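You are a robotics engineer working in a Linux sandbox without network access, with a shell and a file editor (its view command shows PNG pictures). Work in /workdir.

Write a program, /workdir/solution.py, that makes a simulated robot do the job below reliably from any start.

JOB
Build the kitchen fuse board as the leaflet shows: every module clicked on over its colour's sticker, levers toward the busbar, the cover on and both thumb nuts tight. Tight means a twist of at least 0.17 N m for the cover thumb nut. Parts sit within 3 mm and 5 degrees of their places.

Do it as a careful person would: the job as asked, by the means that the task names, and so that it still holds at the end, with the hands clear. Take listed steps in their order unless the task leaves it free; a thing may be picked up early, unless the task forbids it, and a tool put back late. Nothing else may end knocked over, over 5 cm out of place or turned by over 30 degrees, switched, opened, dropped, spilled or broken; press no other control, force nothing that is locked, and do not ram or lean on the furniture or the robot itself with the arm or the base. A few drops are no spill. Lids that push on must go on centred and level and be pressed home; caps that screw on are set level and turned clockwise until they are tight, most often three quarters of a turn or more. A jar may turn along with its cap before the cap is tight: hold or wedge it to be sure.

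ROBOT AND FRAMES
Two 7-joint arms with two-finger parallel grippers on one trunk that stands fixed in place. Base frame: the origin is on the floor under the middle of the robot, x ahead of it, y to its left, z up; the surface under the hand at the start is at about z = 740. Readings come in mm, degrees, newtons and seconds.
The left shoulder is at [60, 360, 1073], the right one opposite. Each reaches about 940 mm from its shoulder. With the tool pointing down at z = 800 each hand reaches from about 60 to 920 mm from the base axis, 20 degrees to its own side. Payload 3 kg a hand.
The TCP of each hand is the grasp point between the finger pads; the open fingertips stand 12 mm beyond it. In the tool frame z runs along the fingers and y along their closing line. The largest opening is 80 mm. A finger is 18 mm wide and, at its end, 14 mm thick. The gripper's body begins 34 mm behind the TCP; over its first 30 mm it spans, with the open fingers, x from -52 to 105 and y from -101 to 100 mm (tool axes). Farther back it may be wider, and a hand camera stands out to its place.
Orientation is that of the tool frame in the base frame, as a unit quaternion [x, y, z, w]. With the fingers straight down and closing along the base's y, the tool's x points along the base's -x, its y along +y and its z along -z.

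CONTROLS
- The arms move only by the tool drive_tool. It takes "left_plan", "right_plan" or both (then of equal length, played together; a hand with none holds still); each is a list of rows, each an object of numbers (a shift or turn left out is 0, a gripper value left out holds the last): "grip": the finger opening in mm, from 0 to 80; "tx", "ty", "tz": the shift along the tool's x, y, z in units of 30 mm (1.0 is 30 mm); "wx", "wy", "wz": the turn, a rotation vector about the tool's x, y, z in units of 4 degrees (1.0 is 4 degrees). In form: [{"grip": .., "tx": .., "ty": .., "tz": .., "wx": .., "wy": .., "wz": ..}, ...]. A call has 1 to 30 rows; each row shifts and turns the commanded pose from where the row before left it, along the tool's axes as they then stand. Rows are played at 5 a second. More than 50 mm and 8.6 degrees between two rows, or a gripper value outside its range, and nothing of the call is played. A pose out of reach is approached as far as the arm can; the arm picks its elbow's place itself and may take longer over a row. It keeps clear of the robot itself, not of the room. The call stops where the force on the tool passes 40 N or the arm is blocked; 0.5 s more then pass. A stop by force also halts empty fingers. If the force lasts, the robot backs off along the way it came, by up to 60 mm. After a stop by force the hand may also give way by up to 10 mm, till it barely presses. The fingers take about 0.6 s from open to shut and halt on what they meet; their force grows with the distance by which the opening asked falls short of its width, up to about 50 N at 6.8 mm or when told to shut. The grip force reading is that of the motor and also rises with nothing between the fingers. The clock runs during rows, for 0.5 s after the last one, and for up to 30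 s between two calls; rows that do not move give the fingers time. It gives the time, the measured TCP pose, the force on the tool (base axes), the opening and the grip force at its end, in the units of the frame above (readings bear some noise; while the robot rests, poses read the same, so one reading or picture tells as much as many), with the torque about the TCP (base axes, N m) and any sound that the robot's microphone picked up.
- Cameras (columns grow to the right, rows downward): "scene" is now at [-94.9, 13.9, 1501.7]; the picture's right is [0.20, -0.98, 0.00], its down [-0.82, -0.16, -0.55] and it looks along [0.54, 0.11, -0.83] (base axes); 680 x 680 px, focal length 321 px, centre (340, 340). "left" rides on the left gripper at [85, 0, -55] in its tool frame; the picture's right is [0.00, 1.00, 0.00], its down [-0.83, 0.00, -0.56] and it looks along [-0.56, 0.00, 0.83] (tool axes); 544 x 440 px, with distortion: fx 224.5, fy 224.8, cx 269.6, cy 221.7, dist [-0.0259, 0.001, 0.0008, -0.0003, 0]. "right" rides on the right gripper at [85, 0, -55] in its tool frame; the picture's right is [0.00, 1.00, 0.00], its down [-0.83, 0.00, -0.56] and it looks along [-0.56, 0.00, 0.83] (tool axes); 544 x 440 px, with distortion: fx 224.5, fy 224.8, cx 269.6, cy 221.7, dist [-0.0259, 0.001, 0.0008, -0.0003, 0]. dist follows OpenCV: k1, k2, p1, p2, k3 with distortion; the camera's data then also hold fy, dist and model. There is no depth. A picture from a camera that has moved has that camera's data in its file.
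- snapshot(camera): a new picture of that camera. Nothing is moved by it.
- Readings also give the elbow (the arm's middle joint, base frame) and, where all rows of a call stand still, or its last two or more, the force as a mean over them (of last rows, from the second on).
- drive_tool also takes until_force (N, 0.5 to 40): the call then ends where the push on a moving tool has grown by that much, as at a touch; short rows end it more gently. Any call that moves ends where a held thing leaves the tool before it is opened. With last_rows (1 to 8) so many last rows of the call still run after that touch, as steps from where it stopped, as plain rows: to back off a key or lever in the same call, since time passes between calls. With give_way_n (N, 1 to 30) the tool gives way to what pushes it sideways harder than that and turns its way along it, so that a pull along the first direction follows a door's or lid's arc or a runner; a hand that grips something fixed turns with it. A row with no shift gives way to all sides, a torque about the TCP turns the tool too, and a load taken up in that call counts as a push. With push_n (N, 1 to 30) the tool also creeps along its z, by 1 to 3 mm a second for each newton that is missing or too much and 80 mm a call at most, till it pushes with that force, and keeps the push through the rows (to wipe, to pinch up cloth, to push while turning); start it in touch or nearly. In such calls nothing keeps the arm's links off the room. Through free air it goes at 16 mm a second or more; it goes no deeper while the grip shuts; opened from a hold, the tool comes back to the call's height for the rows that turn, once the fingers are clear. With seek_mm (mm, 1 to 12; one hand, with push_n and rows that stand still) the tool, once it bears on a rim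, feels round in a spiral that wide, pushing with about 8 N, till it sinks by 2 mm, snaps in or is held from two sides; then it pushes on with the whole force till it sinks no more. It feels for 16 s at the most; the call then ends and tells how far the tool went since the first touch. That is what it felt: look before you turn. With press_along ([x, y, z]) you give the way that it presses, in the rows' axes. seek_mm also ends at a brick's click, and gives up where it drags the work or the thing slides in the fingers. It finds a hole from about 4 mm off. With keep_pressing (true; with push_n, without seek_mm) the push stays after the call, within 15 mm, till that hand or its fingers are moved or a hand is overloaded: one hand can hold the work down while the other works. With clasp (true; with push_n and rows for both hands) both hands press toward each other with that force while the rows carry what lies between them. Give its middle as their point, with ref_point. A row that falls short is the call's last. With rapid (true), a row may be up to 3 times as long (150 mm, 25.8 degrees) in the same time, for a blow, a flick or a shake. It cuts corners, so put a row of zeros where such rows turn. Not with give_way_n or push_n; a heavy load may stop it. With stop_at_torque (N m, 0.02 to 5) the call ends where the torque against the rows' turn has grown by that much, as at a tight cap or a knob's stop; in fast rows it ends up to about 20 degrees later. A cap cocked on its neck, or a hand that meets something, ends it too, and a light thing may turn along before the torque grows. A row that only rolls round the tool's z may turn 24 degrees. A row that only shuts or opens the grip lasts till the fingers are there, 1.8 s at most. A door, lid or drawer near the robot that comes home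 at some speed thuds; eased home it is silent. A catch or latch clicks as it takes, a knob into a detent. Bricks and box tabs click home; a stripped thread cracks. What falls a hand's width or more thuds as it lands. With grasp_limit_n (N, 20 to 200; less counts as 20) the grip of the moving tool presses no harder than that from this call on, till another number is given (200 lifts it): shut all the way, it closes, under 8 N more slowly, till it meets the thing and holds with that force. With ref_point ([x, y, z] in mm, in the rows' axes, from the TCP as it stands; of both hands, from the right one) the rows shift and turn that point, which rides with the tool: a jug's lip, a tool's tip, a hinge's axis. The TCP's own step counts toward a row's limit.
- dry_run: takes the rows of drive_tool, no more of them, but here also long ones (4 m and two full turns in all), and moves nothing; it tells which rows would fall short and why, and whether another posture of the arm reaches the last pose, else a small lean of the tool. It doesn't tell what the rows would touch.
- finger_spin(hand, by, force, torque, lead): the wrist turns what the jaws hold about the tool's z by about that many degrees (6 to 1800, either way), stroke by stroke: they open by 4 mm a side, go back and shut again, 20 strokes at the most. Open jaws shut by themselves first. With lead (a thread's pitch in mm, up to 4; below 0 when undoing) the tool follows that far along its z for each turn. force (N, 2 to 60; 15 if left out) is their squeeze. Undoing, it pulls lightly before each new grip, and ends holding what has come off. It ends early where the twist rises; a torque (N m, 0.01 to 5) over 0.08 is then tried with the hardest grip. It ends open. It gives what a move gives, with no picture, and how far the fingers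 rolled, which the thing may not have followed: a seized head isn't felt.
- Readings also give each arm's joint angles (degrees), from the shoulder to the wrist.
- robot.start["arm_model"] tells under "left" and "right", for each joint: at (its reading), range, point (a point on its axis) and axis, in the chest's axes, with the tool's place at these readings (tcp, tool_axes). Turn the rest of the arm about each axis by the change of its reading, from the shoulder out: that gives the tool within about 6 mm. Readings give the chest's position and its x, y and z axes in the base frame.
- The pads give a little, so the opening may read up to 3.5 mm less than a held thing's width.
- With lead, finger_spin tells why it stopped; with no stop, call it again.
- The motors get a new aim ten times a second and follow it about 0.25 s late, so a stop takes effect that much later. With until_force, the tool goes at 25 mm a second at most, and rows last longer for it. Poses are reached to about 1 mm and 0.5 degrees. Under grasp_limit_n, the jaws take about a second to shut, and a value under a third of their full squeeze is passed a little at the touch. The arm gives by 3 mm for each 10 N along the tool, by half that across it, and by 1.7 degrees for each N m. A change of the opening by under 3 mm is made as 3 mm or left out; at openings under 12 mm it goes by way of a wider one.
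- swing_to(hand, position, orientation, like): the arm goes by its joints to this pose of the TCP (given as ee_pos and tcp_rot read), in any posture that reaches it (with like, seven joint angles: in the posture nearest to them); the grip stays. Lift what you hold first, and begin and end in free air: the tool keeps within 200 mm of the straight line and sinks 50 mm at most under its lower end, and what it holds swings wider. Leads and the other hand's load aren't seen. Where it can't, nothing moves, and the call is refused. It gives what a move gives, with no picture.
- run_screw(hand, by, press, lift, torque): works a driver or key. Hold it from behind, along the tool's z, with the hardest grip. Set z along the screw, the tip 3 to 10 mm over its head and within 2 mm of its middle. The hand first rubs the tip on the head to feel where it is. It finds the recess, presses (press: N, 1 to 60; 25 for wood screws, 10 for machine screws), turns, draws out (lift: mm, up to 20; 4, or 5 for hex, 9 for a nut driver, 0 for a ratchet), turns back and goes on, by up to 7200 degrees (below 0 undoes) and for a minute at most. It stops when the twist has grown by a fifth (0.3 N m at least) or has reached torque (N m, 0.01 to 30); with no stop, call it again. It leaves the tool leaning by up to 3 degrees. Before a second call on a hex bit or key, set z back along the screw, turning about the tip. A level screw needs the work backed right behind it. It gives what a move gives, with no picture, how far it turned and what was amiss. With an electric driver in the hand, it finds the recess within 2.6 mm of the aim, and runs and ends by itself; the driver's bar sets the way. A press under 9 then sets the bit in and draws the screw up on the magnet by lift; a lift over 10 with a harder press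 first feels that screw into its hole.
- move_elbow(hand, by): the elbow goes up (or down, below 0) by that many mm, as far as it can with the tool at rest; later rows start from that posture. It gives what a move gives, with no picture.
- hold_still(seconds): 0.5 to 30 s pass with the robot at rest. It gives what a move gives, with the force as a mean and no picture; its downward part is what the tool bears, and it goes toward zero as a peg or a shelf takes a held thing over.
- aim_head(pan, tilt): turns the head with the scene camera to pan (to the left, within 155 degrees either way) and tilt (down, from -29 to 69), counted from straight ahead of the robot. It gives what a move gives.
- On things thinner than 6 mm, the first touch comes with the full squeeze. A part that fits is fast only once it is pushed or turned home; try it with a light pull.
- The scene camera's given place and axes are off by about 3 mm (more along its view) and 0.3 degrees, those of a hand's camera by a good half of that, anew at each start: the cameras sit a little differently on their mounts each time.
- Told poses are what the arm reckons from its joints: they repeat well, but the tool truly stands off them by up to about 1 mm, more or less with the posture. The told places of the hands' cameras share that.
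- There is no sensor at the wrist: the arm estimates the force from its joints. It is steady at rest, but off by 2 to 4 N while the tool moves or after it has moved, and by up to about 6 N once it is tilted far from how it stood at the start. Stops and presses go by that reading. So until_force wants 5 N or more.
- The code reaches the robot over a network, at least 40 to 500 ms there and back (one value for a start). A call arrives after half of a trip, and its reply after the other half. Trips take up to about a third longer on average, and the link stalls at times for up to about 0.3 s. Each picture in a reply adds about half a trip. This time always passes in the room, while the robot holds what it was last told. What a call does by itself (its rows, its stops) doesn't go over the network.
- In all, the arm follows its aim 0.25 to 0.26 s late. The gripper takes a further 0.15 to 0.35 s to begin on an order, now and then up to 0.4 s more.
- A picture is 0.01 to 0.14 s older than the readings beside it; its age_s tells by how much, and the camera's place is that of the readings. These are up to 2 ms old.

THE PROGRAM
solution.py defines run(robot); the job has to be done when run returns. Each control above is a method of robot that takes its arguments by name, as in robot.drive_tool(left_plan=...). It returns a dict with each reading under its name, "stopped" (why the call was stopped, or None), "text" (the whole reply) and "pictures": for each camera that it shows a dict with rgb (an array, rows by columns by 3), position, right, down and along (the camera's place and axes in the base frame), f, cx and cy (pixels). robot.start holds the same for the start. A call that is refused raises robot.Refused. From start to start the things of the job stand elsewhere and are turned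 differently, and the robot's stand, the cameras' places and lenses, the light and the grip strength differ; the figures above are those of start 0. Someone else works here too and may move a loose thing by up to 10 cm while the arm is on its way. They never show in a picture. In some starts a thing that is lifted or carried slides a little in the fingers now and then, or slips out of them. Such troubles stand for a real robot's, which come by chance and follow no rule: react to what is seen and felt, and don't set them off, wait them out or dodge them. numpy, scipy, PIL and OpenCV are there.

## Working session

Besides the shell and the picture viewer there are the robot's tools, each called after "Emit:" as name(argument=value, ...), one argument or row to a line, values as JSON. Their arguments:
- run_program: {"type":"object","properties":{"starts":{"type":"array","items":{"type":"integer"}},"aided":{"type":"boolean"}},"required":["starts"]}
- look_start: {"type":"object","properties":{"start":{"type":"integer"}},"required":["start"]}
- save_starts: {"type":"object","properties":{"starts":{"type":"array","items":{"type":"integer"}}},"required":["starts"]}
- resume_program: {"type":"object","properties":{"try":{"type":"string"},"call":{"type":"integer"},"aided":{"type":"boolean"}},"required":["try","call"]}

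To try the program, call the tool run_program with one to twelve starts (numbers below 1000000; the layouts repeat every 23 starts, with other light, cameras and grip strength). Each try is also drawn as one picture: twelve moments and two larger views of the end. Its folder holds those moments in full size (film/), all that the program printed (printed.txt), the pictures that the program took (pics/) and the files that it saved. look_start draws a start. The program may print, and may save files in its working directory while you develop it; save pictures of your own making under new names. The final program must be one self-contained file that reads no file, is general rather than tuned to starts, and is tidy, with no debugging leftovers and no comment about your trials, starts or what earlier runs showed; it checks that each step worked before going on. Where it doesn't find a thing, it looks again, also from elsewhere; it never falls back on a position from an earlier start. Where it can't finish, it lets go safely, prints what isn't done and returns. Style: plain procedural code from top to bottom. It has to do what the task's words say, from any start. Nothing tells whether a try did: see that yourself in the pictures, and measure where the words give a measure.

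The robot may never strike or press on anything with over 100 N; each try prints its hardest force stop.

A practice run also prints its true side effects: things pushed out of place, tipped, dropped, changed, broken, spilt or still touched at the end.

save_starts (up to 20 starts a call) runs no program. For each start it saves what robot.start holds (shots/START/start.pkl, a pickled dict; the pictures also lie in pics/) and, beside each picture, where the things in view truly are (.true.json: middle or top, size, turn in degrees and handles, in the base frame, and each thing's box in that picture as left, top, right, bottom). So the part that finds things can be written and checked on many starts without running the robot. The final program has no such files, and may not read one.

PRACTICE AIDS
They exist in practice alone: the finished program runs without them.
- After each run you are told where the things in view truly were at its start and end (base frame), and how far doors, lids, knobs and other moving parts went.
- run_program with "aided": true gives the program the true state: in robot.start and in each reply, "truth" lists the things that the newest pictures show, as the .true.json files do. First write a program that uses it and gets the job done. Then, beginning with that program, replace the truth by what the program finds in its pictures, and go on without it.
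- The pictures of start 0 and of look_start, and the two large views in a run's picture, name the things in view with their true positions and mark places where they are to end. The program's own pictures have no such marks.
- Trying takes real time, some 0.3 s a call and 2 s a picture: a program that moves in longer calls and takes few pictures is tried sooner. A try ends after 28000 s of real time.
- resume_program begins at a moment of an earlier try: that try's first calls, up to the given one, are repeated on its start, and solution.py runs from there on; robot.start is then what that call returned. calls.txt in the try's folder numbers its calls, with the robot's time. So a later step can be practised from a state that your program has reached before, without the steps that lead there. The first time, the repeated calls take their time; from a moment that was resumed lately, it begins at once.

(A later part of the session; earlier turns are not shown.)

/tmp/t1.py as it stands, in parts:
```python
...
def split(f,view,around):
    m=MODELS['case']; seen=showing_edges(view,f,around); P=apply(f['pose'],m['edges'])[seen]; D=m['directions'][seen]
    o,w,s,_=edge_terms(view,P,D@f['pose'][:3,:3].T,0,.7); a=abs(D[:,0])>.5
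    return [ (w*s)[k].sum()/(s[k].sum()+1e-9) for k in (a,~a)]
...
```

Emit:
run_program(
  starts=[84,85,86,87,88,89,90,91,92,93,94,95],
)

```text
start 84: the program ran to its end; ended at 1994 s after 1328 calls; force stops 1, the hardest at 42 N; side effects: none; picture: runs/042_start84/film.png
truly, at the start (base frame, mm): fuse board case middle [536.0, 102.0, 776.0], turned 85.0 degrees; cable entry grommet middle [291.0, -87.0, 751.0], turned 176.0 degrees; cable entry grommet middle [311.0, 36.0, 751.0], turned 55.0 degrees; cable entry grommet middle [284.0, 137.0, 751.0], turned -117.0 degrees; yellow busbar middle [328.0, 87.0, 753.0], turned 6.0 degrees; fuse board cover middle [567.0, -150.0, 754.0], turned -178.0 degrees; red isolator middle [348.0, -126.0, 777.0], turned -176.0 degrees; yellow safety trip middle [255.0, -165.0, 758.0], turned 34.0 degrees; black hob breaker middle [784.0, -15.0, 777.0], turned 174.0 degrees; purple oven breaker middle [885.0, -122.0, 777.0], turned 165.0 degrees; blue worktop breaker middle [403.0, -128.0, 777.0], turned 178.0 degrees; orange washer breaker middle [699.0, 88.0, 777.0], turned 172.0 degrees; pink fridge breaker middle [832.0, -36.0, 777.0], turned 177.0 degrees; green lighting breaker middle [725.0, -28.0, 777.0], turned 180.0 degrees; blanking module middle [751.0, -153.0, 749.0], turned 91.0 degrees; rail end stop middle [764.0, 93.0, 759.0], turned -150.0 degrees
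truly, at the end (base frame, mm): fuse board case middle [535.0, 103.0, 776.0], turned 85.0 degrees; cable entry grommet middle [462.0, 161.0, 758.0], turned -95.0 degrees; cable entry grommet middle [457.0, 110.0, 758.0], turned 85.0 degrees; cable entry grommet middle [453.0, 57.0, 758.0], turned -95.0 degrees; fuse board cover middle [536.0, 104.0, 784.0], turned 85.0 degrees; red isolator middle [528.0, 22.0, 783.0], turned 85.0 degrees; yellow safety trip middle [531.0, 58.0, 783.0], turned 85.0 degrees; black hob breaker middle [534.0, 85.0, 783.0], turned 85.0 degrees; purple oven breaker middle [535.0, 103.0, 783.0], turned 85.0 degrees; blue worktop breaker middle [537.0, 121.0, 783.0], turned 85.0 degrees; orange washer breaker middle [538.0, 139.0, 783.0], turned 85.0 degrees; pink fridge breaker middle [540.0, 157.0, 783.0], turned 85.0 degrees; green lighting breaker middle [541.0, 174.0, 783.0], turned 85.0 degrees; blanking module middle [543.0, 193.0, 779.0], turned -95.0 degrees; cover thumb nut middle [471.0, 4.0, 806.0], turned -128.0 degrees; cover thumb nut middle [600.0, 202.0, 806.0], turned -67.0 degrees
The fuse board is built and both nuts are tight.

start 85: the program ran to its end; ended at 1915 s after 1231 calls; force stops 0; side effects: none; picture: runs/042_start85/film.png
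truly, at the start (base frame, mm): fuse board case middle [570.0, 25.0, 776.0], turned 179.0 degrees; cable entry grommet middle [273.0, -30.0, 751.0], turned -130.0 degrees; cable entry grommet middle [313.0, 106.0, 751.0], turned -56.0 degrees; cable entry grommet middle [321.0, -246.0, 751.0], turned 35.0 degrees; yellow busbar middle [268.0, 170.0, 753.0], turned 84.0 degrees; fuse board cover middle [570.0, -157.0, 754.0], turned 180.0 degrees; red isolator middle [346.0, -75.0, 777.0], turned 163.0 degrees; yellow safety trip middle [236.0, -116.0, 758.0], turned 167.0 degrees; black hob breaker middle [779.0, -130.0, 777.0], turned 169.0 degrees; purple oven breaker middle [794.0, 24.0, 777.0], turned 167.0 degrees; blue worktop breaker middle [404.0, -82.0, 777.0], turned 176.0 degrees; orange washer breaker middle [745.0, 58.0, 777.0], turned 176.0 degrees; pink fridge breaker middle [843.0, -103.0, 777.0], turned -173.0 degrees; green lighting breaker middle [738.0, -67.0, 777.0], turned 180.0 degrees; blanking module middle [719.0, 279.0, 749.0], turned 4.0 degrees; rail end stop middle [819.0, 149.0, 759.0], turned 163.0 degrees
truly, at the end (base frame, mm): fuse board case middle [568.0, 26.0, 776.0], turned 178.0 degrees; cable entry grommet middle [512.0, -50.0, 758.0], turned -2.0 degrees; cable entry grommet middle [617.0, -55.0, 758.0], turned 178.0 degrees; cable entry grommet middle [565.0, -52.0, 758.0], turned 178.0 degrees; fuse board cover middle [567.0, 26.0, 784.0], turned 178.0 degrees; red isolator middle [649.0, 22.0, 783.0], turned 177.0 degrees; yellow safety trip middle [613.0, 24.0, 783.0], turned 177.0 degrees; black hob breaker middle [586.0, 25.0, 783.0], turned 177.0 degrees; purple oven breaker middle [568.0, 26.0, 783.0], turned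 178.0 degrees; blue worktop breaker middle [550.0, 26.0, 783.0], turned 178.0 degrees; orange washer breaker middle [532.0, 27.0, 783.0], turned 178.0 degrees; pink fridge breaker middle [514.0, 28.0, 783.0], turned 178.0 degrees; green lighting breaker middle [496.0, 29.0, 783.0], turned 178.0 degrees; blanking module middle [477.0, 30.0, 779.0], turned -2.0 degrees; cover thumb nut middle [466.0, 86.0, 806.0], turned 84.0 degrees; cover thumb nut middle [669.0, -35.0, 806.0], turned 174.0 degrees
The fuse board is built and both nuts are tight.

start 86: the program ran to its end; ended at 1957 s after 1442 calls; force stops 1, the hardest at 40 N; side effects: none; picture: runs/042_start86/film.png
truly, at the start (base frame, mm): fuse board case middle [563.0, 99.0, 776.0], turned 94.0 degrees; cable entry grommet middle [229.0, -155.0, 751.0], turned 104.0 degrees; cable entry grommet middle [373.0, -9.0, 751.0], turned 80.0 degrees; cable entry grommet middle [424.0, -12.0, 751.0], turned 148.0 degrees; yellow busbar middle [433.0, 93.0, 753.0], turned -77.0 degrees; fuse board cover middle [566.0, -155.0, 754.0], turned 178.0 degrees; red isolator middle [321.0, -190.0, 758.0], turned -14.0 degrees; yellow safety trip middle [305.0, -48.0, 758.0], turned 9.0 degrees; black hob breaker middle [792.0, 29.0, 777.0], turned 167.0 degrees; purple oven breaker middle [895.0, -18.0, 777.0], turned -166.0 degrees; blue worktop breaker middle [411.0, -130.0, 777.0], turned -176.0 degrees; orange washer breaker middle [691.0, -11.0, 777.0], turned -161.0 degrees; pink fridge breaker middle [854.0, -24.0, 777.0], turned 180.0 degrees; green lighting breaker middle [722.0, -110.0, 777.0], turned 177.0 degrees; blanking module middle [859.0, -126.0, 773.0], turned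 -93.0 degrees; rail end stop middle [734.0, 174.0, 759.0], turned 173.0 degrees
truly, at the end (base frame, mm): fuse board case middle [564.0, 100.0, 776.0], turned 93.0 degrees; cable entry grommet middle [488.0, 43.0, 758.0], turned -86.0 degrees; cable entry grommet middle [482.0, 147.0, 758.0], turned 93.0 degrees; cable entry grommet middle [485.0, 95.0, 758.0], turned -87.0 degrees; fuse board cover middle [564.0, 101.0, 784.0], turned 93.0 degrees; red isolator middle [569.0, 19.0, 783.0], turned 93.0 degrees; yellow safety trip middle [566.0, 55.0, 783.0], turned 94.0 degrees; black hob breaker middle [565.0, 82.0, 783.0], turned 93.0 degrees; purple oven breaker middle [564.0, 100.0, 783.0], turned 93.0 degrees; blue worktop breaker middle [563.0, 118.0, 783.0], turned 93.0 degrees; orange washer breaker middle [561.0, 136.0, 783.0], turned 93.0 degrees; pink fridge breaker middle [560.0, 154.0, 783.0], turned 93.0 degrees; green lighting breaker middle [559.0, 172.0, 783.0], turned 94.0 degrees; blanking module middle [558.0, 190.0, 779.0], turned -87.0 degrees; cover thumb nut middle [514.0, -7.0, 806.0], turned -7.0 degrees; cover thumb nut middle [613.0, 207.0, 806.0], turned -68.0 degrees
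The fuse board is built and both nuts are tight.

start 87: the program ran to its end; ended at 2012 s after 1337 calls; force stops 1, the hardest at 42 N; side effects: none; picture: runs/042_start87/film.png
truly, at the start (base frame, mm): fuse board case middle [579.0, 32.0, 776.0], turned -180.0 degrees; cable entry grommet middle [323.0, -23.0, 751.0], turned 148.0 degrees; cable entry grommet middle [419.0, 75.0, 751.0], turned -121.0 degrees; cable entry grommet middle [495.0, 171.0, 751.0], turned 110.0 degrees; yellow busbar middle [296.0, 66.0, 753.0], turned -168.0 degrees; fuse board cover middle [567.0, -165.0, 754.0], turned 180.0 degrees; red isolator middle [350.0, -215.0, 758.0], turned 92.0 degrees; yellow safety trip middle [241.0, -186.0, 758.0], turned 18.0 degrees; black hob breaker middle [784.0, -29.0, 777.0], turned -178.0 degrees; purple oven breaker middle [792.0, 72.0, 777.0], turned 175.0 degrees; blue worktop breaker middle [410.0, -117.0, 777.0], turned -170.0 degrees; orange washer breaker middle [706.0, 187.0, 777.0], turned -167.0 degrees; pink fridge breaker middle [875.0, -16.0, 777.0], turned -165.0 degrees; green lighting breaker middle [737.0, -45.0, 777.0], turned 180.0 degrees; blanking module middle [866.0, -118.0, 749.0], turned 67.0 degrees; rail end stop middle [847.0, 141.0, 759.0], turned 160.0 degrees
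truly, at the end (base frame, mm): fuse board case middle [575.0, 33.0, 776.0], turned 179.0 degrees; cable entry grommet middle [574.0, -45.0, 758.0], turned -1.0 degrees; cable entry grommet middle [522.0, -45.0, 758.0], turned -1.0 degrees; cable entry grommet middle [626.0, -46.0, 758.0], turned -1.0 degrees; fuse board cover middle [575.0, 33.0, 784.0], turned 179.0 degrees; red isolator middle [656.0, 32.0, 783.0], turned 179.0 degrees; yellow safety trip middle [620.0, 32.0, 783.0], turned 179.0 degrees; black hob breaker middle [593.0, 33.0, 783.0], turned 179.0 degrees; purple oven breaker middle [575.0, 33.0, 783.0], turned 179.0 degrees; blue worktop breaker middle [557.0, 33.0, 783.0], turned 179.0 degrees; orange washer breaker middle [539.0, 34.0, 783.0], turned 179.0 degrees; pink fridge breaker middle [521.0, 34.0, 783.0], turned 179.0 degrees; green lighting breaker middle [503.0, 34.0, 783.0], turned 179.0 degrees; blanking module middle [485.0, 34.0, 778.0], turned -1.0 degrees; cover thumb nut middle [472.0, 91.0, 806.0], turned -140.0 degrees; cover thumb nut middle [678.0, -25.0, 806.0], turned 64.0 degrees
The fuse board is built and both nuts are tight.

start 88: the program ran to its end; ended at 1644 s after 1216 calls; force stops 0; side effects: none; picture: runs/042_start88/film.png
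truly, at the start (base frame, mm): fuse board case middle [575.0, -77.0, 776.0], turned -179.0 degrees; cable entry grommet middle [354.0, -62.0, 751.0], turned 164.0 degrees; cable entry grommet middle [313.0, 39.0, 751.0], turned -89.0 degrees; cable entry grommet middle [402.0, 20.0, 751.0], turned 75.0 degrees; yellow busbar middle [310.0, -280.0, 753.0], turned -4.0 degrees; fuse board cover middle [564.0, -259.0, 754.0], turned 178.0 degrees; red isolator middle [355.0, -199.0, 777.0], turned 173.0 degrees; yellow safety trip middle [265.0, -184.0, 758.0], turned -2.0 degrees; black hob breaker middle [767.0, -254.0, 777.0], turned 178.0 degrees; purple oven breaker middle [897.0, -133.0, 777.0], turned 176.0 degrees; blue worktop breaker middle [411.0, -211.0, 777.0], turned 179.0 degrees; orange washer breaker middle [738.0, -47.0, 777.0], turned -176.0 degrees; pink fridge breaker middle [784.0, -54.0, 777.0], turned -176.0 degrees; green lighting breaker middle [751.0, -151.0, 777.0], turned -177.0 degrees; blanking module middle [858.0, -301.0, 749.0], turned -109.0 degrees; rail end stop middle [763.0, 39.0, 759.0], turned -179.0 degrees
truly, at the end (base frame, mm): fuse board case middle [573.0, -78.0, 776.0], turned -180.0 degrees; cable entry grommet middle [626.0, -155.0, 758.0], turned -179.0 degrees; cable entry grommet middle [574.0, -156.0, 758.0], turned 1.0 degrees; cable entry grommet middle [522.0, -157.0, 758.0], turned -180.0 degrees; fuse board cover middle [574.0, -77.0, 784.0], turned -180.0 degrees; red isolator middle [654.0, -77.0, 783.0], turned -179.0 degrees; yellow safety trip middle [618.0, -77.0, 783.0], turned -179.0 degrees; black hob breaker middle [591.0, -78.0, 783.0], turned -179.0 degrees; purple oven breaker middle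 [573.0, -78.0, 783.0], turned -180.0 degrees; blue worktop breaker middle [555.0, -78.0, 783.0], turned -180.0 degrees; orange washer breaker middle [537.0, -78.0, 783.0], turned -180.0 degrees; pink fridge breaker middle [519.0, -78.0, 783.0], turned -179.0 degrees; green lighting breaker middle [501.0, -78.0, 783.0], turned -180.0 degrees; blanking module middle [483.0, -79.0, 779.0], turned 0.0 degrees; cover thumb nut middle [469.0, -23.0, 806.0], turned -65.0 degrees; cover thumb nut middle [678.0, -133.0, 806.0], turned -48.0 degrees
The fuse board is built and both nuts are tight.

start 89: the program ran to its end; ended at 2553 s after 1520 calls; force stops 3, the hardest at 45 N; side effects: none; picture: runs/042_start89/film.png
truly, at the start (base frame, mm): fuse board case middle [572.0, 22.0, 776.0], turned -175.0 degrees; cable entry grommet middle [310.0, -39.0, 751.0], turned 144.0 degrees; cable entry grommet middle [382.0, -8.0, 751.0], turned -27.0 degrees; cable entry grommet middle [220.0, -84.0, 751.0], turned -50.0 degrees; yellow busbar middle [497.0, 220.0, 753.0], turned -36.0 degrees; fuse board cover middle [577.0, -201.0, 754.0], turned 174.0 degrees; red isolator middle [315.0, -144.0, 758.0], turned -135.0 degrees; yellow safety trip middle [265.0, -268.0, 758.0], turned 166.0 degrees; black hob breaker middle [779.0, -40.0, 777.0], turned 168.0 degrees; purple oven breaker middle [883.0, -87.0, 777.0], turned -164.0 degrees; blue worktop breaker middle [400.0, -221.0, 777.0], turned 172.0 degrees; orange washer breaker middle [738.0, 82.0, 777.0], turned 172.0 degrees; pink fridge breaker middle [835.0, -95.0, 777.0], turned 180.0 degrees; green lighting breaker middle [754.0, -157.0, 777.0], turned 179.0 degrees; blanking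 module middle [868.0, -226.0, 749.0], turned 87.0 degrees; rail end stop middle [795.0, 116.0, 759.0], turned -156.0 degrees
truly, at the end (base frame, mm): fuse board case middle [571.0, 24.0, 776.0], turned -175.0 degrees; cable entry grommet middle [578.0, -54.0, 758.0], turned 5.0 degrees; cable entry grommet middle [527.0, -60.0, 758.0], turned -175.0 degrees; cable entry grommet middle [630.0, -50.0, 758.0], turned -175.0 degrees; fuse board cover middle [572.0, 24.0, 784.0], turned -175.0 degrees; red isolator middle [651.0, 31.0, 783.0], turned -175.0 degrees; yellow safety trip middle [616.0, 28.0, 783.0], turned -175.0 degrees; black hob breaker middle [589.0, 25.0, 783.0], turned -175.0 degrees; purple oven breaker middle [571.0, 24.0, 783.0], turned -175.0 degrees; blue worktop breaker middle [553.0, 22.0, 783.0], turned -175.0 degrees; orange washer breaker middle [535.0, 20.0, 783.0], turned -175.0 degrees; pink fridge breaker middle [517.0, 18.0, 783.0], turned -174.0 degrees; green lighting breaker middle [499.0, 17.0, 783.0], turned -174.0 degrees; blanking module middle [481.0, 15.0, 779.0], turned 5.0 degrees; cover thumb nut middle [680.0, -22.0, 806.0], turned 153.0 degrees; cover thumb nut middle [462.0, 69.0, 806.0], turned -171.0 degrees
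The fuse board is built and both nuts are tight.

start 90: the program ran to its end; ended at 2602 s after 1831 calls; force stops 3, the hardest at 44 N; side effects: none; picture: runs/042_start90/film.png
truly, at the start (base frame, mm): fuse board case middle [620.0, -15.0, 776.0], turned -180.0 degrees; cable entry grommet middle [373.0, -183.0, 751.0], turned -140.0 degrees; cable entry grommet middle [491.0, 134.0, 751.0], turned 139.0 degrees; cable entry grommet middle [338.0, 147.0, 751.0], turned -131.0 degrees; yellow busbar middle [588.0, 167.0, 753.0], turned -139.0 degrees; fuse board cover middle [636.0, -211.0, 754.0], turned -178.0 degrees; red isolator middle [344.0, -105.0, 777.0], turned -177.0 degrees; yellow safety trip middle [301.0, -293.0, 758.0], turned -12.0 degrees; black hob breaker middle [835.0, -42.0, 777.0], turned 175.0 degrees; purple oven breaker middle [825.0, -145.0, 777.0], turned -172.0 degrees; blue worktop breaker middle [451.0, -103.0, 777.0], turned 158.0 degrees; orange washer breaker middle [772.0, 2.0, 777.0], turned 180.0 degrees; pink fridge breaker middle [895.0, -176.0, 777.0], turned 152.0 degrees; green lighting breaker middle [787.0, -95.0, 777.0], turned 180.0 degrees; blanking module middle [713.0, 169.0, 749.0], turned 73.0 degrees; rail end stop middle [821.0, 98.0, 759.0], turned -161.0 degrees
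truly, at the end (base frame, mm): fuse board case middle [619.0, -16.0, 776.0], turned 180.0 degrees; cable entry grommet middle [567.0, -94.0, 758.0], turned 0.0 degrees; cable entry grommet middle [671.0, -94.0, 758.0], turned 0.0 degrees; cable entry grommet middle [619.0, -94.0, 758.0], turned 0.0 degrees; fuse board cover middle [618.0, -15.0, 784.0], turned 180.0 degrees; red isolator middle [700.0, -16.0, 783.0], turned 179.0 degrees; yellow safety trip middle [664.0, -16.0, 783.0], turned 180.0 degrees; black hob breaker middle [637.0, -16.0, 783.0], turned 179.0 degrees; purple oven breaker middle [619.0, -16.0, 783.0], turned 180.0 degrees; blue worktop breaker middle [601.0, -15.0, 783.0], turned 180.0 degrees; orange washer breaker middle [583.0, -15.0, 783.0], turned 180.0 degrees; pink fridge breaker middle [565.0, -15.0, 783.0], turned 179.0 degrees; green lighting breaker middle [547.0, -15.0, 783.0], turned 179.0 degrees; blanking module middle [529.0, -16.0, 779.0], turned 0.0 degrees; cover thumb nut middle [515.0, 41.0, 806.0], turned 45.0 degrees; cover thumb nut middle [723.0, -72.0, 806.0], turned -9.0 degrees
The fuse board is built and both nuts are tight.

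start 91: the program ran to its end; ended at 2563 s after 1634 calls; force stops 0; side effects: none; picture: runs/042_start91/film.png
truly, at the start (base frame, mm): fuse board case middle [519.0, 34.0, 776.0], turned -175.0 degrees; cable entry grommet middle [368.0, -237.0, 751.0], turned 153.0 degrees; cable entry grommet middle [334.0, 120.0, 751.0], turned 142.0 degrees; cable entry grommet middle [364.0, -177.0, 751.0], turned -96.0 degrees; yellow busbar middle [359.0, 243.0, 753.0], turned -33.0 degrees; fuse board cover middle [585.0, -166.0, 754.0], turned -178.0 degrees; red isolator middle [274.0, -210.0, 758.0], turned -144.0 degrees; yellow safety trip middle [252.0, 112.0, 758.0], turned -82.0 degrees; black hob breaker middle [791.0, -55.0, 777.0], turned 164.0 degrees; purple oven breaker middle [900.0, -66.0, 777.0], turned -179.0 degrees; blue worktop breaker middle [432.0, -116.0, 777.0], turned 179.0 degrees; orange washer breaker middle [689.0, 182.0, 777.0], turned 167.0 degrees; pink fridge breaker middle [842.0, -81.0, 777.0], turned 171.0 degrees; green lighting breaker middle [713.0, 25.0, 777.0], turned 171.0 degrees; blanking module middle [813.0, 216.0, 749.0], turned -127.0 degrees; rail end stop middle [750.0, -10.0, 759.0], turned 176.0 degrees
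truly, at the end (base frame, mm): fuse board case middle [518.0, 33.0, 776.0], turned -176.0 degrees; cable entry grommet middle [472.0, -49.0, 758.0], turned 4.0 degrees; cable entry grommet middle [523.0, -46.0, 758.0], turned 4.0 degrees; cable entry grommet middle [575.0, -42.0, 758.0], turned 4.0 degrees; fuse board cover middle [518.0, 33.0, 784.0], turned -176.0 degrees; red isolator middle [599.0, 39.0, 783.0], turned -176.0 degrees; yellow safety trip middle [563.0, 36.0, 783.0], turned -176.0 degrees; black hob breaker middle [536.0, 34.0, 783.0], turned -176.0 degrees; purple oven breaker middle [518.0, 33.0, 783.0], turned -176.0 degrees; blue worktop breaker middle [500.0, 32.0, 783.0], turned -176.0 degrees; orange washer breaker middle [482.0, 31.0, 783.0], turned -176.0 degrees; pink fridge breaker middle [464.0, 29.0, 783.0], turned -176.0 degrees; green lighting breaker middle [446.0, 28.0, 783.0], turned -176.0 degrees; blanking module middle [428.0, 27.0, 779.0], turned 4.0 degrees; cover thumb nut middle [626.0, -16.0, 806.0], turned 151.0 degrees; cover thumb nut middle [411.0, 82.0, 806.0], turned 149.0 degrees
The fuse board is built and both nuts are tight.

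start 92: the program ran to its end; ended at 2152 s after 1334 calls; force stops 1, the hardest at 40 N; side effects: none; picture: runs/042_start92/film.png
truly, at the start (base frame, mm): fuse board case middle [552.0, 125.0, 776.0], turned 177.0 degrees; cable entry grommet middle [640.0, 247.0, 751.0], turned 120.0 degrees; cable entry grommet middle [599.0, 337.0, 751.0], turned 61.0 degrees; cable entry grommet middle [307.0, 60.0, 751.0], turned 79.0 degrees; yellow busbar middle [338.0, 178.0, 753.0], turned -97.0 degrees; fuse board cover middle [571.0, -58.0, 754.0], turned -180.0 degrees; red isolator middle [354.0, -53.0, 758.0], turned -171.0 degrees; yellow safety trip middle [245.0, -46.0, 758.0], turned -46.0 degrees; black hob breaker middle [794.0, -4.0, 777.0], turned 169.0 degrees; purple oven breaker middle [788.0, 150.0, 777.0], turned 166.0 degrees; blue worktop breaker middle [355.0, 51.0, 777.0], turned 169.0 degrees; orange washer breaker middle [731.0, 272.0, 777.0], turned 168.0 degrees; pink fridge breaker middle [851.0, -17.0, 777.0], turned 161.0 degrees; green lighting breaker middle [715.0, 126.0, 777.0], turned -180.0 degrees; blanking module middle [874.0, 372.0, 749.0], turned 116.0 degrees; rail end stop middle [849.0, 270.0, 759.0], turned -165.0 degrees
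truly, at the end (base frame, mm): fuse board case middle [551.0, 126.0, 776.0], turned 176.0 degrees; cable entry grommet middle [546.0, 47.0, 758.0], turned 176.0 degrees; cable entry grommet middle [599.0, 44.0, 758.0], turned 176.0 degrees; cable entry grommet middle [494.0, 51.0, 758.0], turned -4.0 degrees; fuse board cover middle [552.0, 126.0, 784.0], turned 176.0 degrees; red isolator middle [632.0, 121.0, 783.0], turned 176.0 degrees; yellow safety trip middle [596.0, 123.0, 783.0], turned 177.0 degrees; black hob breaker middle [569.0, 125.0, 783.0], turned 176.0 degrees; purple oven breaker middle [551.0, 126.0, 783.0], turned 177.0 degrees; blue worktop breaker middle [533.0, 127.0, 783.0], turned 176.0 degrees; orange washer breaker middle [515.0, 128.0, 783.0], turned 176.0 degrees; pink fridge breaker middle [497.0, 129.0, 783.0], turned 177.0 degrees; green lighting breaker middle [479.0, 130.0, 783.0], turned 176.0 degrees; blanking module middle [461.0, 131.0, 779.0], turned -4.0 degrees; cover thumb nut middle [652.0, 63.0, 806.0], turned -113.0 degrees; cover thumb nut middle [451.0, 188.0, 806.0], turned -54.0 degrees
The fuse board is built and both nuts are tight.

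start 93: the program ran to its end; ended at 1866 s after 1225 calls; force stops 0; side effects: none; picture: runs/042_start93/film.png
truly, at the start (base frame, mm): fuse board case middle [522.0, 87.0, 776.0], turned 172.0 degrees; cable entry grommet middle [346.0, 207.0, 751.0], turned 129.0 degrees; cable entry grommet middle [245.0, 97.0, 751.0], turned -54.0 degrees; cable entry grommet middle [358.0, -27.0, 751.0], turned -125.0 degrees; yellow busbar middle [565.0, 236.0, 753.0], turned -179.0 degrees; fuse board cover middle [557.0, -120.0, 754.0], turned 177.0 degrees; red isolator middle [342.0, -178.0, 758.0], turned 51.0 degrees; yellow safety trip middle [259.0, -140.0, 758.0], turned -8.0 degrees; black hob breaker middle [775.0, -8.0, 777.0], turned 179.0 degrees; purple oven breaker middle [869.0, -95.0, 777.0], turned -179.0 degrees; blue worktop breaker middle [403.0, -70.0, 777.0], turned 180.0 degrees; orange washer breaker middle [741.0, 146.0, 777.0], turned -176.0 degrees; pink fridge breaker middle [759.0, -119.0, 777.0], turned -168.0 degrees; green lighting breaker middle [707.0, 22.0, 777.0], turned -174.0 degrees; blanking module middle [907.0, 209.0, 749.0], turned -16.0 degrees; rail end stop middle [815.0, 110.0, 759.0], turned -151.0 degrees
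truly, at the end (base frame, mm): fuse board case middle [521.0, 86.0, 776.0], turned 172.0 degrees; cable entry grommet middle [511.0, 8.0, 758.0], turned -8.0 degrees; cable entry grommet middle [562.0, 1.0, 758.0], turned 172.0 degrees; cable entry grommet middle [459.0, 16.0, 758.0], turned 172.0 degrees; fuse board cover middle [521.0, 85.0, 784.0], turned 172.0 degrees; red isolator middle [601.0, 75.0, 783.0], turned 172.0 degrees; yellow safety trip middle [566.0, 80.0, 783.0], turned 172.0 degrees; black hob breaker middle [539.0, 84.0, 783.0], turned 172.0 degrees; purple oven breaker middle [521.0, 86.0, 783.0], turned 172.0 degrees; blue worktop breaker middle [503.0, 89.0, 783.0], turned 172.0 degrees; orange washer breaker middle [485.0, 91.0, 783.0], turned 172.0 degrees; pink fridge breaker middle [468.0, 94.0, 783.0], turned 172.0 degrees; green lighting breaker middle [450.0, 96.0, 783.0], turned 172.0 degrees; blanking module middle [432.0, 98.0, 779.0], turned 172.0 degrees; cover thumb nut middle [426.0, 156.0, 806.0], turned 102.0 degrees; cover thumb nut middle [616.0, 16.0, 806.0], turned -77.0 degrees
The fuse board is built and both nuts are tight.

start 94: the program ran to its end; ended at 1918 s after 1261 calls; force stops 0; side effects: none; picture: runs/042_start94/film.png
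truly, at the start (base frame, mm): fuse board case middle [564.0, -25.0, 776.0], turned 180.0 degrees; cable entry grommet middle [279.0, -42.0, 751.0], turned -82.0 degrees; cable entry grommet middle [364.0, -250.0, 751.0], turned 113.0 degrees; cable entry grommet middle [310.0, -78.0, 751.0], turned 97.0 degrees; yellow busbar middle [282.0, 52.0, 753.0], turned 178.0 degrees; fuse board cover middle [579.0, -226.0, 754.0], turned -180.0 degrees; red isolator middle [537.0, 137.0, 758.0], turned 104.0 degrees; yellow safety trip middle [271.0, -288.0, 758.0], turned -115.0 degrees; black hob breaker middle [794.0, -41.0, 777.0], turned 172.0 degrees; purple oven breaker middle [884.0, -88.0, 777.0], turned 180.0 degrees; blue worktop breaker middle [391.0, -175.0, 777.0], turned 160.0 degrees; orange washer breaker middle [694.0, 120.0, 777.0], turned 165.0 degrees; pink fridge breaker middle [848.0, -93.0, 777.0], turned 179.0 degrees; green lighting breaker middle [731.0, 19.0, 777.0], turned -155.0 degrees; blanking module middle [822.0, -243.0, 749.0], turned 175.0 degrees; rail end stop middle [804.0, 41.0, 759.0], turned 166.0 degrees
truly, at the end (base frame, mm): fuse board case middle [562.0, -26.0, 776.0], turned 180.0 degrees; cable entry grommet middle [562.0, -104.0, 758.0], turned 180.0 degrees; cable entry grommet middle [510.0, -104.0, 758.0], turned 0.0 degrees; cable entry grommet middle [614.0, -105.0, 758.0], turned 180.0 degrees; fuse board cover middle [561.0, -26.0, 784.0], turned 180.0 degrees; red isolator middle [643.0, -26.0, 783.0], turned 179.0 degrees; yellow safety trip middle [607.0, -26.0, 783.0], turned 179.0 degrees; black hob breaker middle [580.0, -26.0, 783.0], turned 180.0 degrees; purple oven breaker middle [562.0, -26.0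, 783.0], turned 180.0 degrees; blue worktop breaker middle [544.0, -26.0, 783.0], turned 179.0 degrees; orange washer breaker middle [526.0, -26.0, 783.0], turned 179.0 degrees; pink fridge breaker middle [508.0, -26.0, 783.0], turned 180.0 degrees; green lighting breaker middle [490.0, -26.0, 783.0], turned 180.0 degrees; blanking module middle [472.0, -25.0, 779.0], turned 180.0 degrees; cover thumb nut middle [458.0, 31.0, 806.0], turned 5.0 degrees; cover thumb nut middle [666.0, -83.0, 806.0], turned 53.0 degrees
The fuse board is built and both nuts are tight.

start 95: the program ran to its end; ended at 2157 s after 1499 calls; force stops 0; side effects: none; picture: runs/042_start95/film.png
truly, at the start (base frame, mm): fuse board case middle [569.0, -14.0, 776.0], turned -178.0 degrees; cable entry grommet middle [519.0, 223.0, 751.0], turned -28.0 degrees; cable entry grommet middle [241.0, -46.0, 751.0], turned -118.0 degrees; cable entry grommet middle [300.0, -34.0, 751.0], turned 13.0 degrees; yellow busbar middle [253.0, 152.0, 753.0], turned 60.0 degrees; fuse board cover middle [570.0, -207.0, 754.0], turned 180.0 degrees; red isolator middle [389.0, -269.0, 758.0], turned 105.0 degrees; yellow safety trip middle [318.0, -110.0, 758.0], turned -158.0 degrees; black hob breaker middle [792.0, -31.0, 777.0], turned -173.0 degrees; purple oven breaker middle [754.0, -221.0, 777.0], turned -172.0 degrees; blue worktop breaker middle [408.0, -159.0, 777.0], turned -179.0 degrees; orange washer breaker middle [734.0, 63.0, 777.0], turned -173.0 degrees; pink fridge breaker middle [814.0, -199.0, 777.0], turned 147.0 degrees; green lighting breaker middle [745.0, -74.0, 777.0], turned 175.0 degrees; blanking module middle [812.0, 162.0, 749.0],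 turned 3.0 degrees; rail end stop middle [871.0, -88.0, 759.0], turned -158.0 degrees
truly, at the end (base frame, mm): fuse board case middle [567.0, -13.0, 776.0], turned -179.0 degrees; cable entry grommet middle [620.0, -90.0, 758.0], turned -179.0 degrees; cable entry grommet middle [568.0, -92.0, 758.0], turned 2.0 degrees; cable entry grommet middle [516.0, -93.0, 758.0], turned -179.0 degrees; fuse board cover middle [566.0, -13.0, 784.0], turned -179.0 degrees; red isolator middle [648.0, -12.0, 783.0], turned -179.0 degrees; yellow safety trip middle [612.0, -12.0, 783.0], turned -179.0 degrees; black hob breaker middle [585.0, -13.0, 783.0], turned -179.0 degrees; purple oven breaker middle [567.0, -13.0, 783.0], turned -179.0 degrees; blue worktop breaker middle [549.0, -13.0, 783.0], turned -179.0 degrees; orange washer breaker middle [531.0, -14.0, 783.0], turned -179.0 degrees; pink fridge breaker middle [513.0, -14.0, 783.0], turned -179.0 degrees; green lighting breaker middle [495.0, -14.0, 783.0], turned -179.0 degrees; blanking module middle [476.0, -15.0, 779.0], turned 1.0 degrees; cover thumb nut middle [462.0, 41.0, 806.0], turned -2.0 degrees; cover thumb nut middle [672.0, -67.0, 806.0], turned 132.0 degrees
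The fuse board is built and both nuts are tight.
```

```bash
cd /workdir; ls runs/042_start89 runs/042_start89/film; ls runs/042_start89/pics | wc -l; ls runs/042_start89/pics | tail -8; tail -25 runs/042_start89/calls.txt | cut -c1-200; cmp solution.py runs/042_start89/solution.py && echo same
```

```text
runs/042_start89:
calls.txt
film
film.png
pics
printed.txt
solution.py

runs/042_start89/film:
00_0s.png
01_86s.png
02_136s.png
03_254s.png
04_386s.png
05_591s.png
06_860s.png
07_1070s.png
08_1318s.png
09_1710s.png
10_2102s.png
11_2553s.png
456
966_left.json
966_left.png
982_left.json
982_left.png
988_right.json
988_right.png
990_right.json
990_right.png
1495 2512.6 s drive_tool
1496 2516.1 s drive_tool
1497 2517.2 s drive_tool
1498 2518.7 s drive_tool
1499 2521.3 s drive_tool
1500 2523.1 s drive_tool
1501 2524.3 s drive_tool
1502 2525.4 s drive_tool
1503 2526.9 s drive_tool
1504 2528.5 s drive_tool
1505 2530.5 s drive_tool
1506 2531.6 s drive_tool
1507 2532.7 s drive_tool
1508 2534.2 s drive_tool
1509 2535.8 s drive_tool
1510 2537.3 s drive_tool
1511 2538.4 s drive_tool
1512 2539.5 s drive_tool
1513 2541.0 s drive_tool
1514 2543.5 s drive_tool
1515 2544.9 s drive_tool
1516 2546.0 s drive_tool
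1517 2546.4 s snapshot
1518 2551.3 s swing_to
1519 2552.4 s drive_tool
same
```

```bash
cd /workdir; cat > tools/check.py <<'E'
# contact sheets of a final-build batch: the last hand picture before the cover is fetched, and the last one of all
import sys,glob,cv2,json,numpy as np,os
sheet=[]
for run in sorted(glob.glob('runs/%s_start*'%sys.argv[1])):
    pics=sorted((f for f in glob.glob(run+'/pics/*.png') if 'scene' not in f),key=lambda f:int(os.path.basename(f).split('_')[0]))
    calls=[l.split() for l in open(run+'/calls.txt')]
    snaps=[int(c[0]) for c in calls if c[-1]=='snapshot']
    print(run,len(pics),len(snaps),snaps[-22:])
E
python tools/check.py 042; cat runs/042_start89/pics/990_right.json | head -c 600
```

```text
runs/042_start84 192 190 [1038, 1045, 1057, 1062, 1064, 1074, 1084, 1086, 1099, 1105, 1121, 1130, 1134, 1136, 1148, 1155, 1226, 1230, 1232, 1243, 1250, 1324]
runs/042_start85 146 144 [935, 942, 957, 962, 964, 976, 989, 991, 1002, 1008, 1021, 1030, 1034, 1036, 1047, 1054, 1125, 1129, 1131, 1143, 1150, 1228]
runs/042_start86 203 201 [1144, 1151, 1171, 1176, 1178, 1188, 1200, 1202, 1213, 1220, 1234, 1241, 1247, 1249, 1261, 1269, 1343, 1347, 1349, 1359, 1366, 1439]
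runs/042_start87 177 175 [1044, 1051, 1064, 1069, 1071, 1082, 1092, 1094, 1104, 1110, 1123, 1133, 1139, 1141, 1151, 1158, 1237, 1241, 1243, 1255, 1262, 1334]
runs/042_start88 143 141 [923, 930, 943, 950, 952, 963, 973, 975, 986, 992, 1007, 1016, 1022, 1024, 1034, 1041, 1115, 1121, 1123, 1133, 1140, 1214]
runs/042_start89 227 225 [1172, 1181, 1252, 1256, 1258, 1268, 1277, 1279, 1289, 1295, 1308, 1318, 1324, 1326, 1339, 1346, 1419, 1425, 1427, 1437, 1444, 1517]
runs/042_start90 328 326 [1480, 1487, 1556, 1560, 1562, 1575, 1584, 1586, 1596, 1602, 1614, 1623, 1629, 1631, 1643, 1650, 1729, 1733, 1735, 1746, 1753, 1826]
runs/042_start91 278 276 [1332, 1339, 1350, 1355, 1357, 1368, 1378, 1380, 1390, 1396, 1412, 1421, 1427, 1429, 1439, 1446, 1525, 1531, 1533, 1546, 1553, 1630]
runs/042_start92 178 176 [1039, 1041, 1051, 1061, 1063, 1073, 1079, 1094, 1101, 1107, 1109, 1119, 1126, 1201, 1208, 1210, 1222, 1232, 1234, 1247, 1254, 1331]
runs/042_start93 148 146 [933, 941, 955, 960, 962, 975, 984, 986, 997, 1003, 1016, 1026, 1032, 1034, 1045, 1052, 1129, 1133, 1135, 1145, 1152, 1222]
runs/042_start94 162 160 [972, 980, 995, 1000, 1002, 1012, 1022, 1024, 1034, 1040, 1056, 1063, 1067, 1069, 1079, 1086, 1157, 1163, 1165, 1178, 1185, 1259]
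runs/042_start95 210 208 [1205, 1212, 1226, 1231, 1233, 1244, 1254, 1256, 1267, 1274, 1289, 1298, 1302, 1304, 1316, 1323, 1400, 1404, 1406, 1416, 1423, 1494]
{"position": [896.7, -95.8, 908.5], "right": [-0.0025, -1.0, 0.0023], "down": [-0.9452, 0.0031, 0.3264], "along": [-0.3264, -0.0014, -0.9452], "f": 224.5, "cx": 269.6, "cy": 221.7, "fy": 224.8, "dist": [-0.0259, 0.001, 0.0008, -0.0003, 0], "model": "radial", "age_s": 0.11}
```

```bash
cd /workdir; cat > tools/check.py <<'E'
import sys,glob,cv2,json,numpy as np,os
A,B=[],[]
for run in sorted(glob.glob('runs/%s_start*'%sys.argv[1])):
    pics=sorted((f for f in glob.glob(run+'/pics/*.png') if 'scene' not in f),key=lambda f:int(os.path.basename(f).split('_')[0]))
    k=-17 if not run.endswith('92') else -20
    for out,f in ((A,pics[k]),(B,pics[-1])):
        im=(255*(cv2.imread(f)[:390]/255)**0.75).astype(np.uint8); cv2.putText(im,run.split('start')[1]+' '+os.path.basename(f),(5,20),0,0.6,(0,255,255),2); out.append(im)
for name,ims in (('a',A),('b',B)):
    cv2.imwrite('view/%s.png'%name,np.vstack([np.hstack(ims[r:r+3]) for r in range(0,12,3)]))
E
python tools/check.py 042
```

```text
(no output)
```

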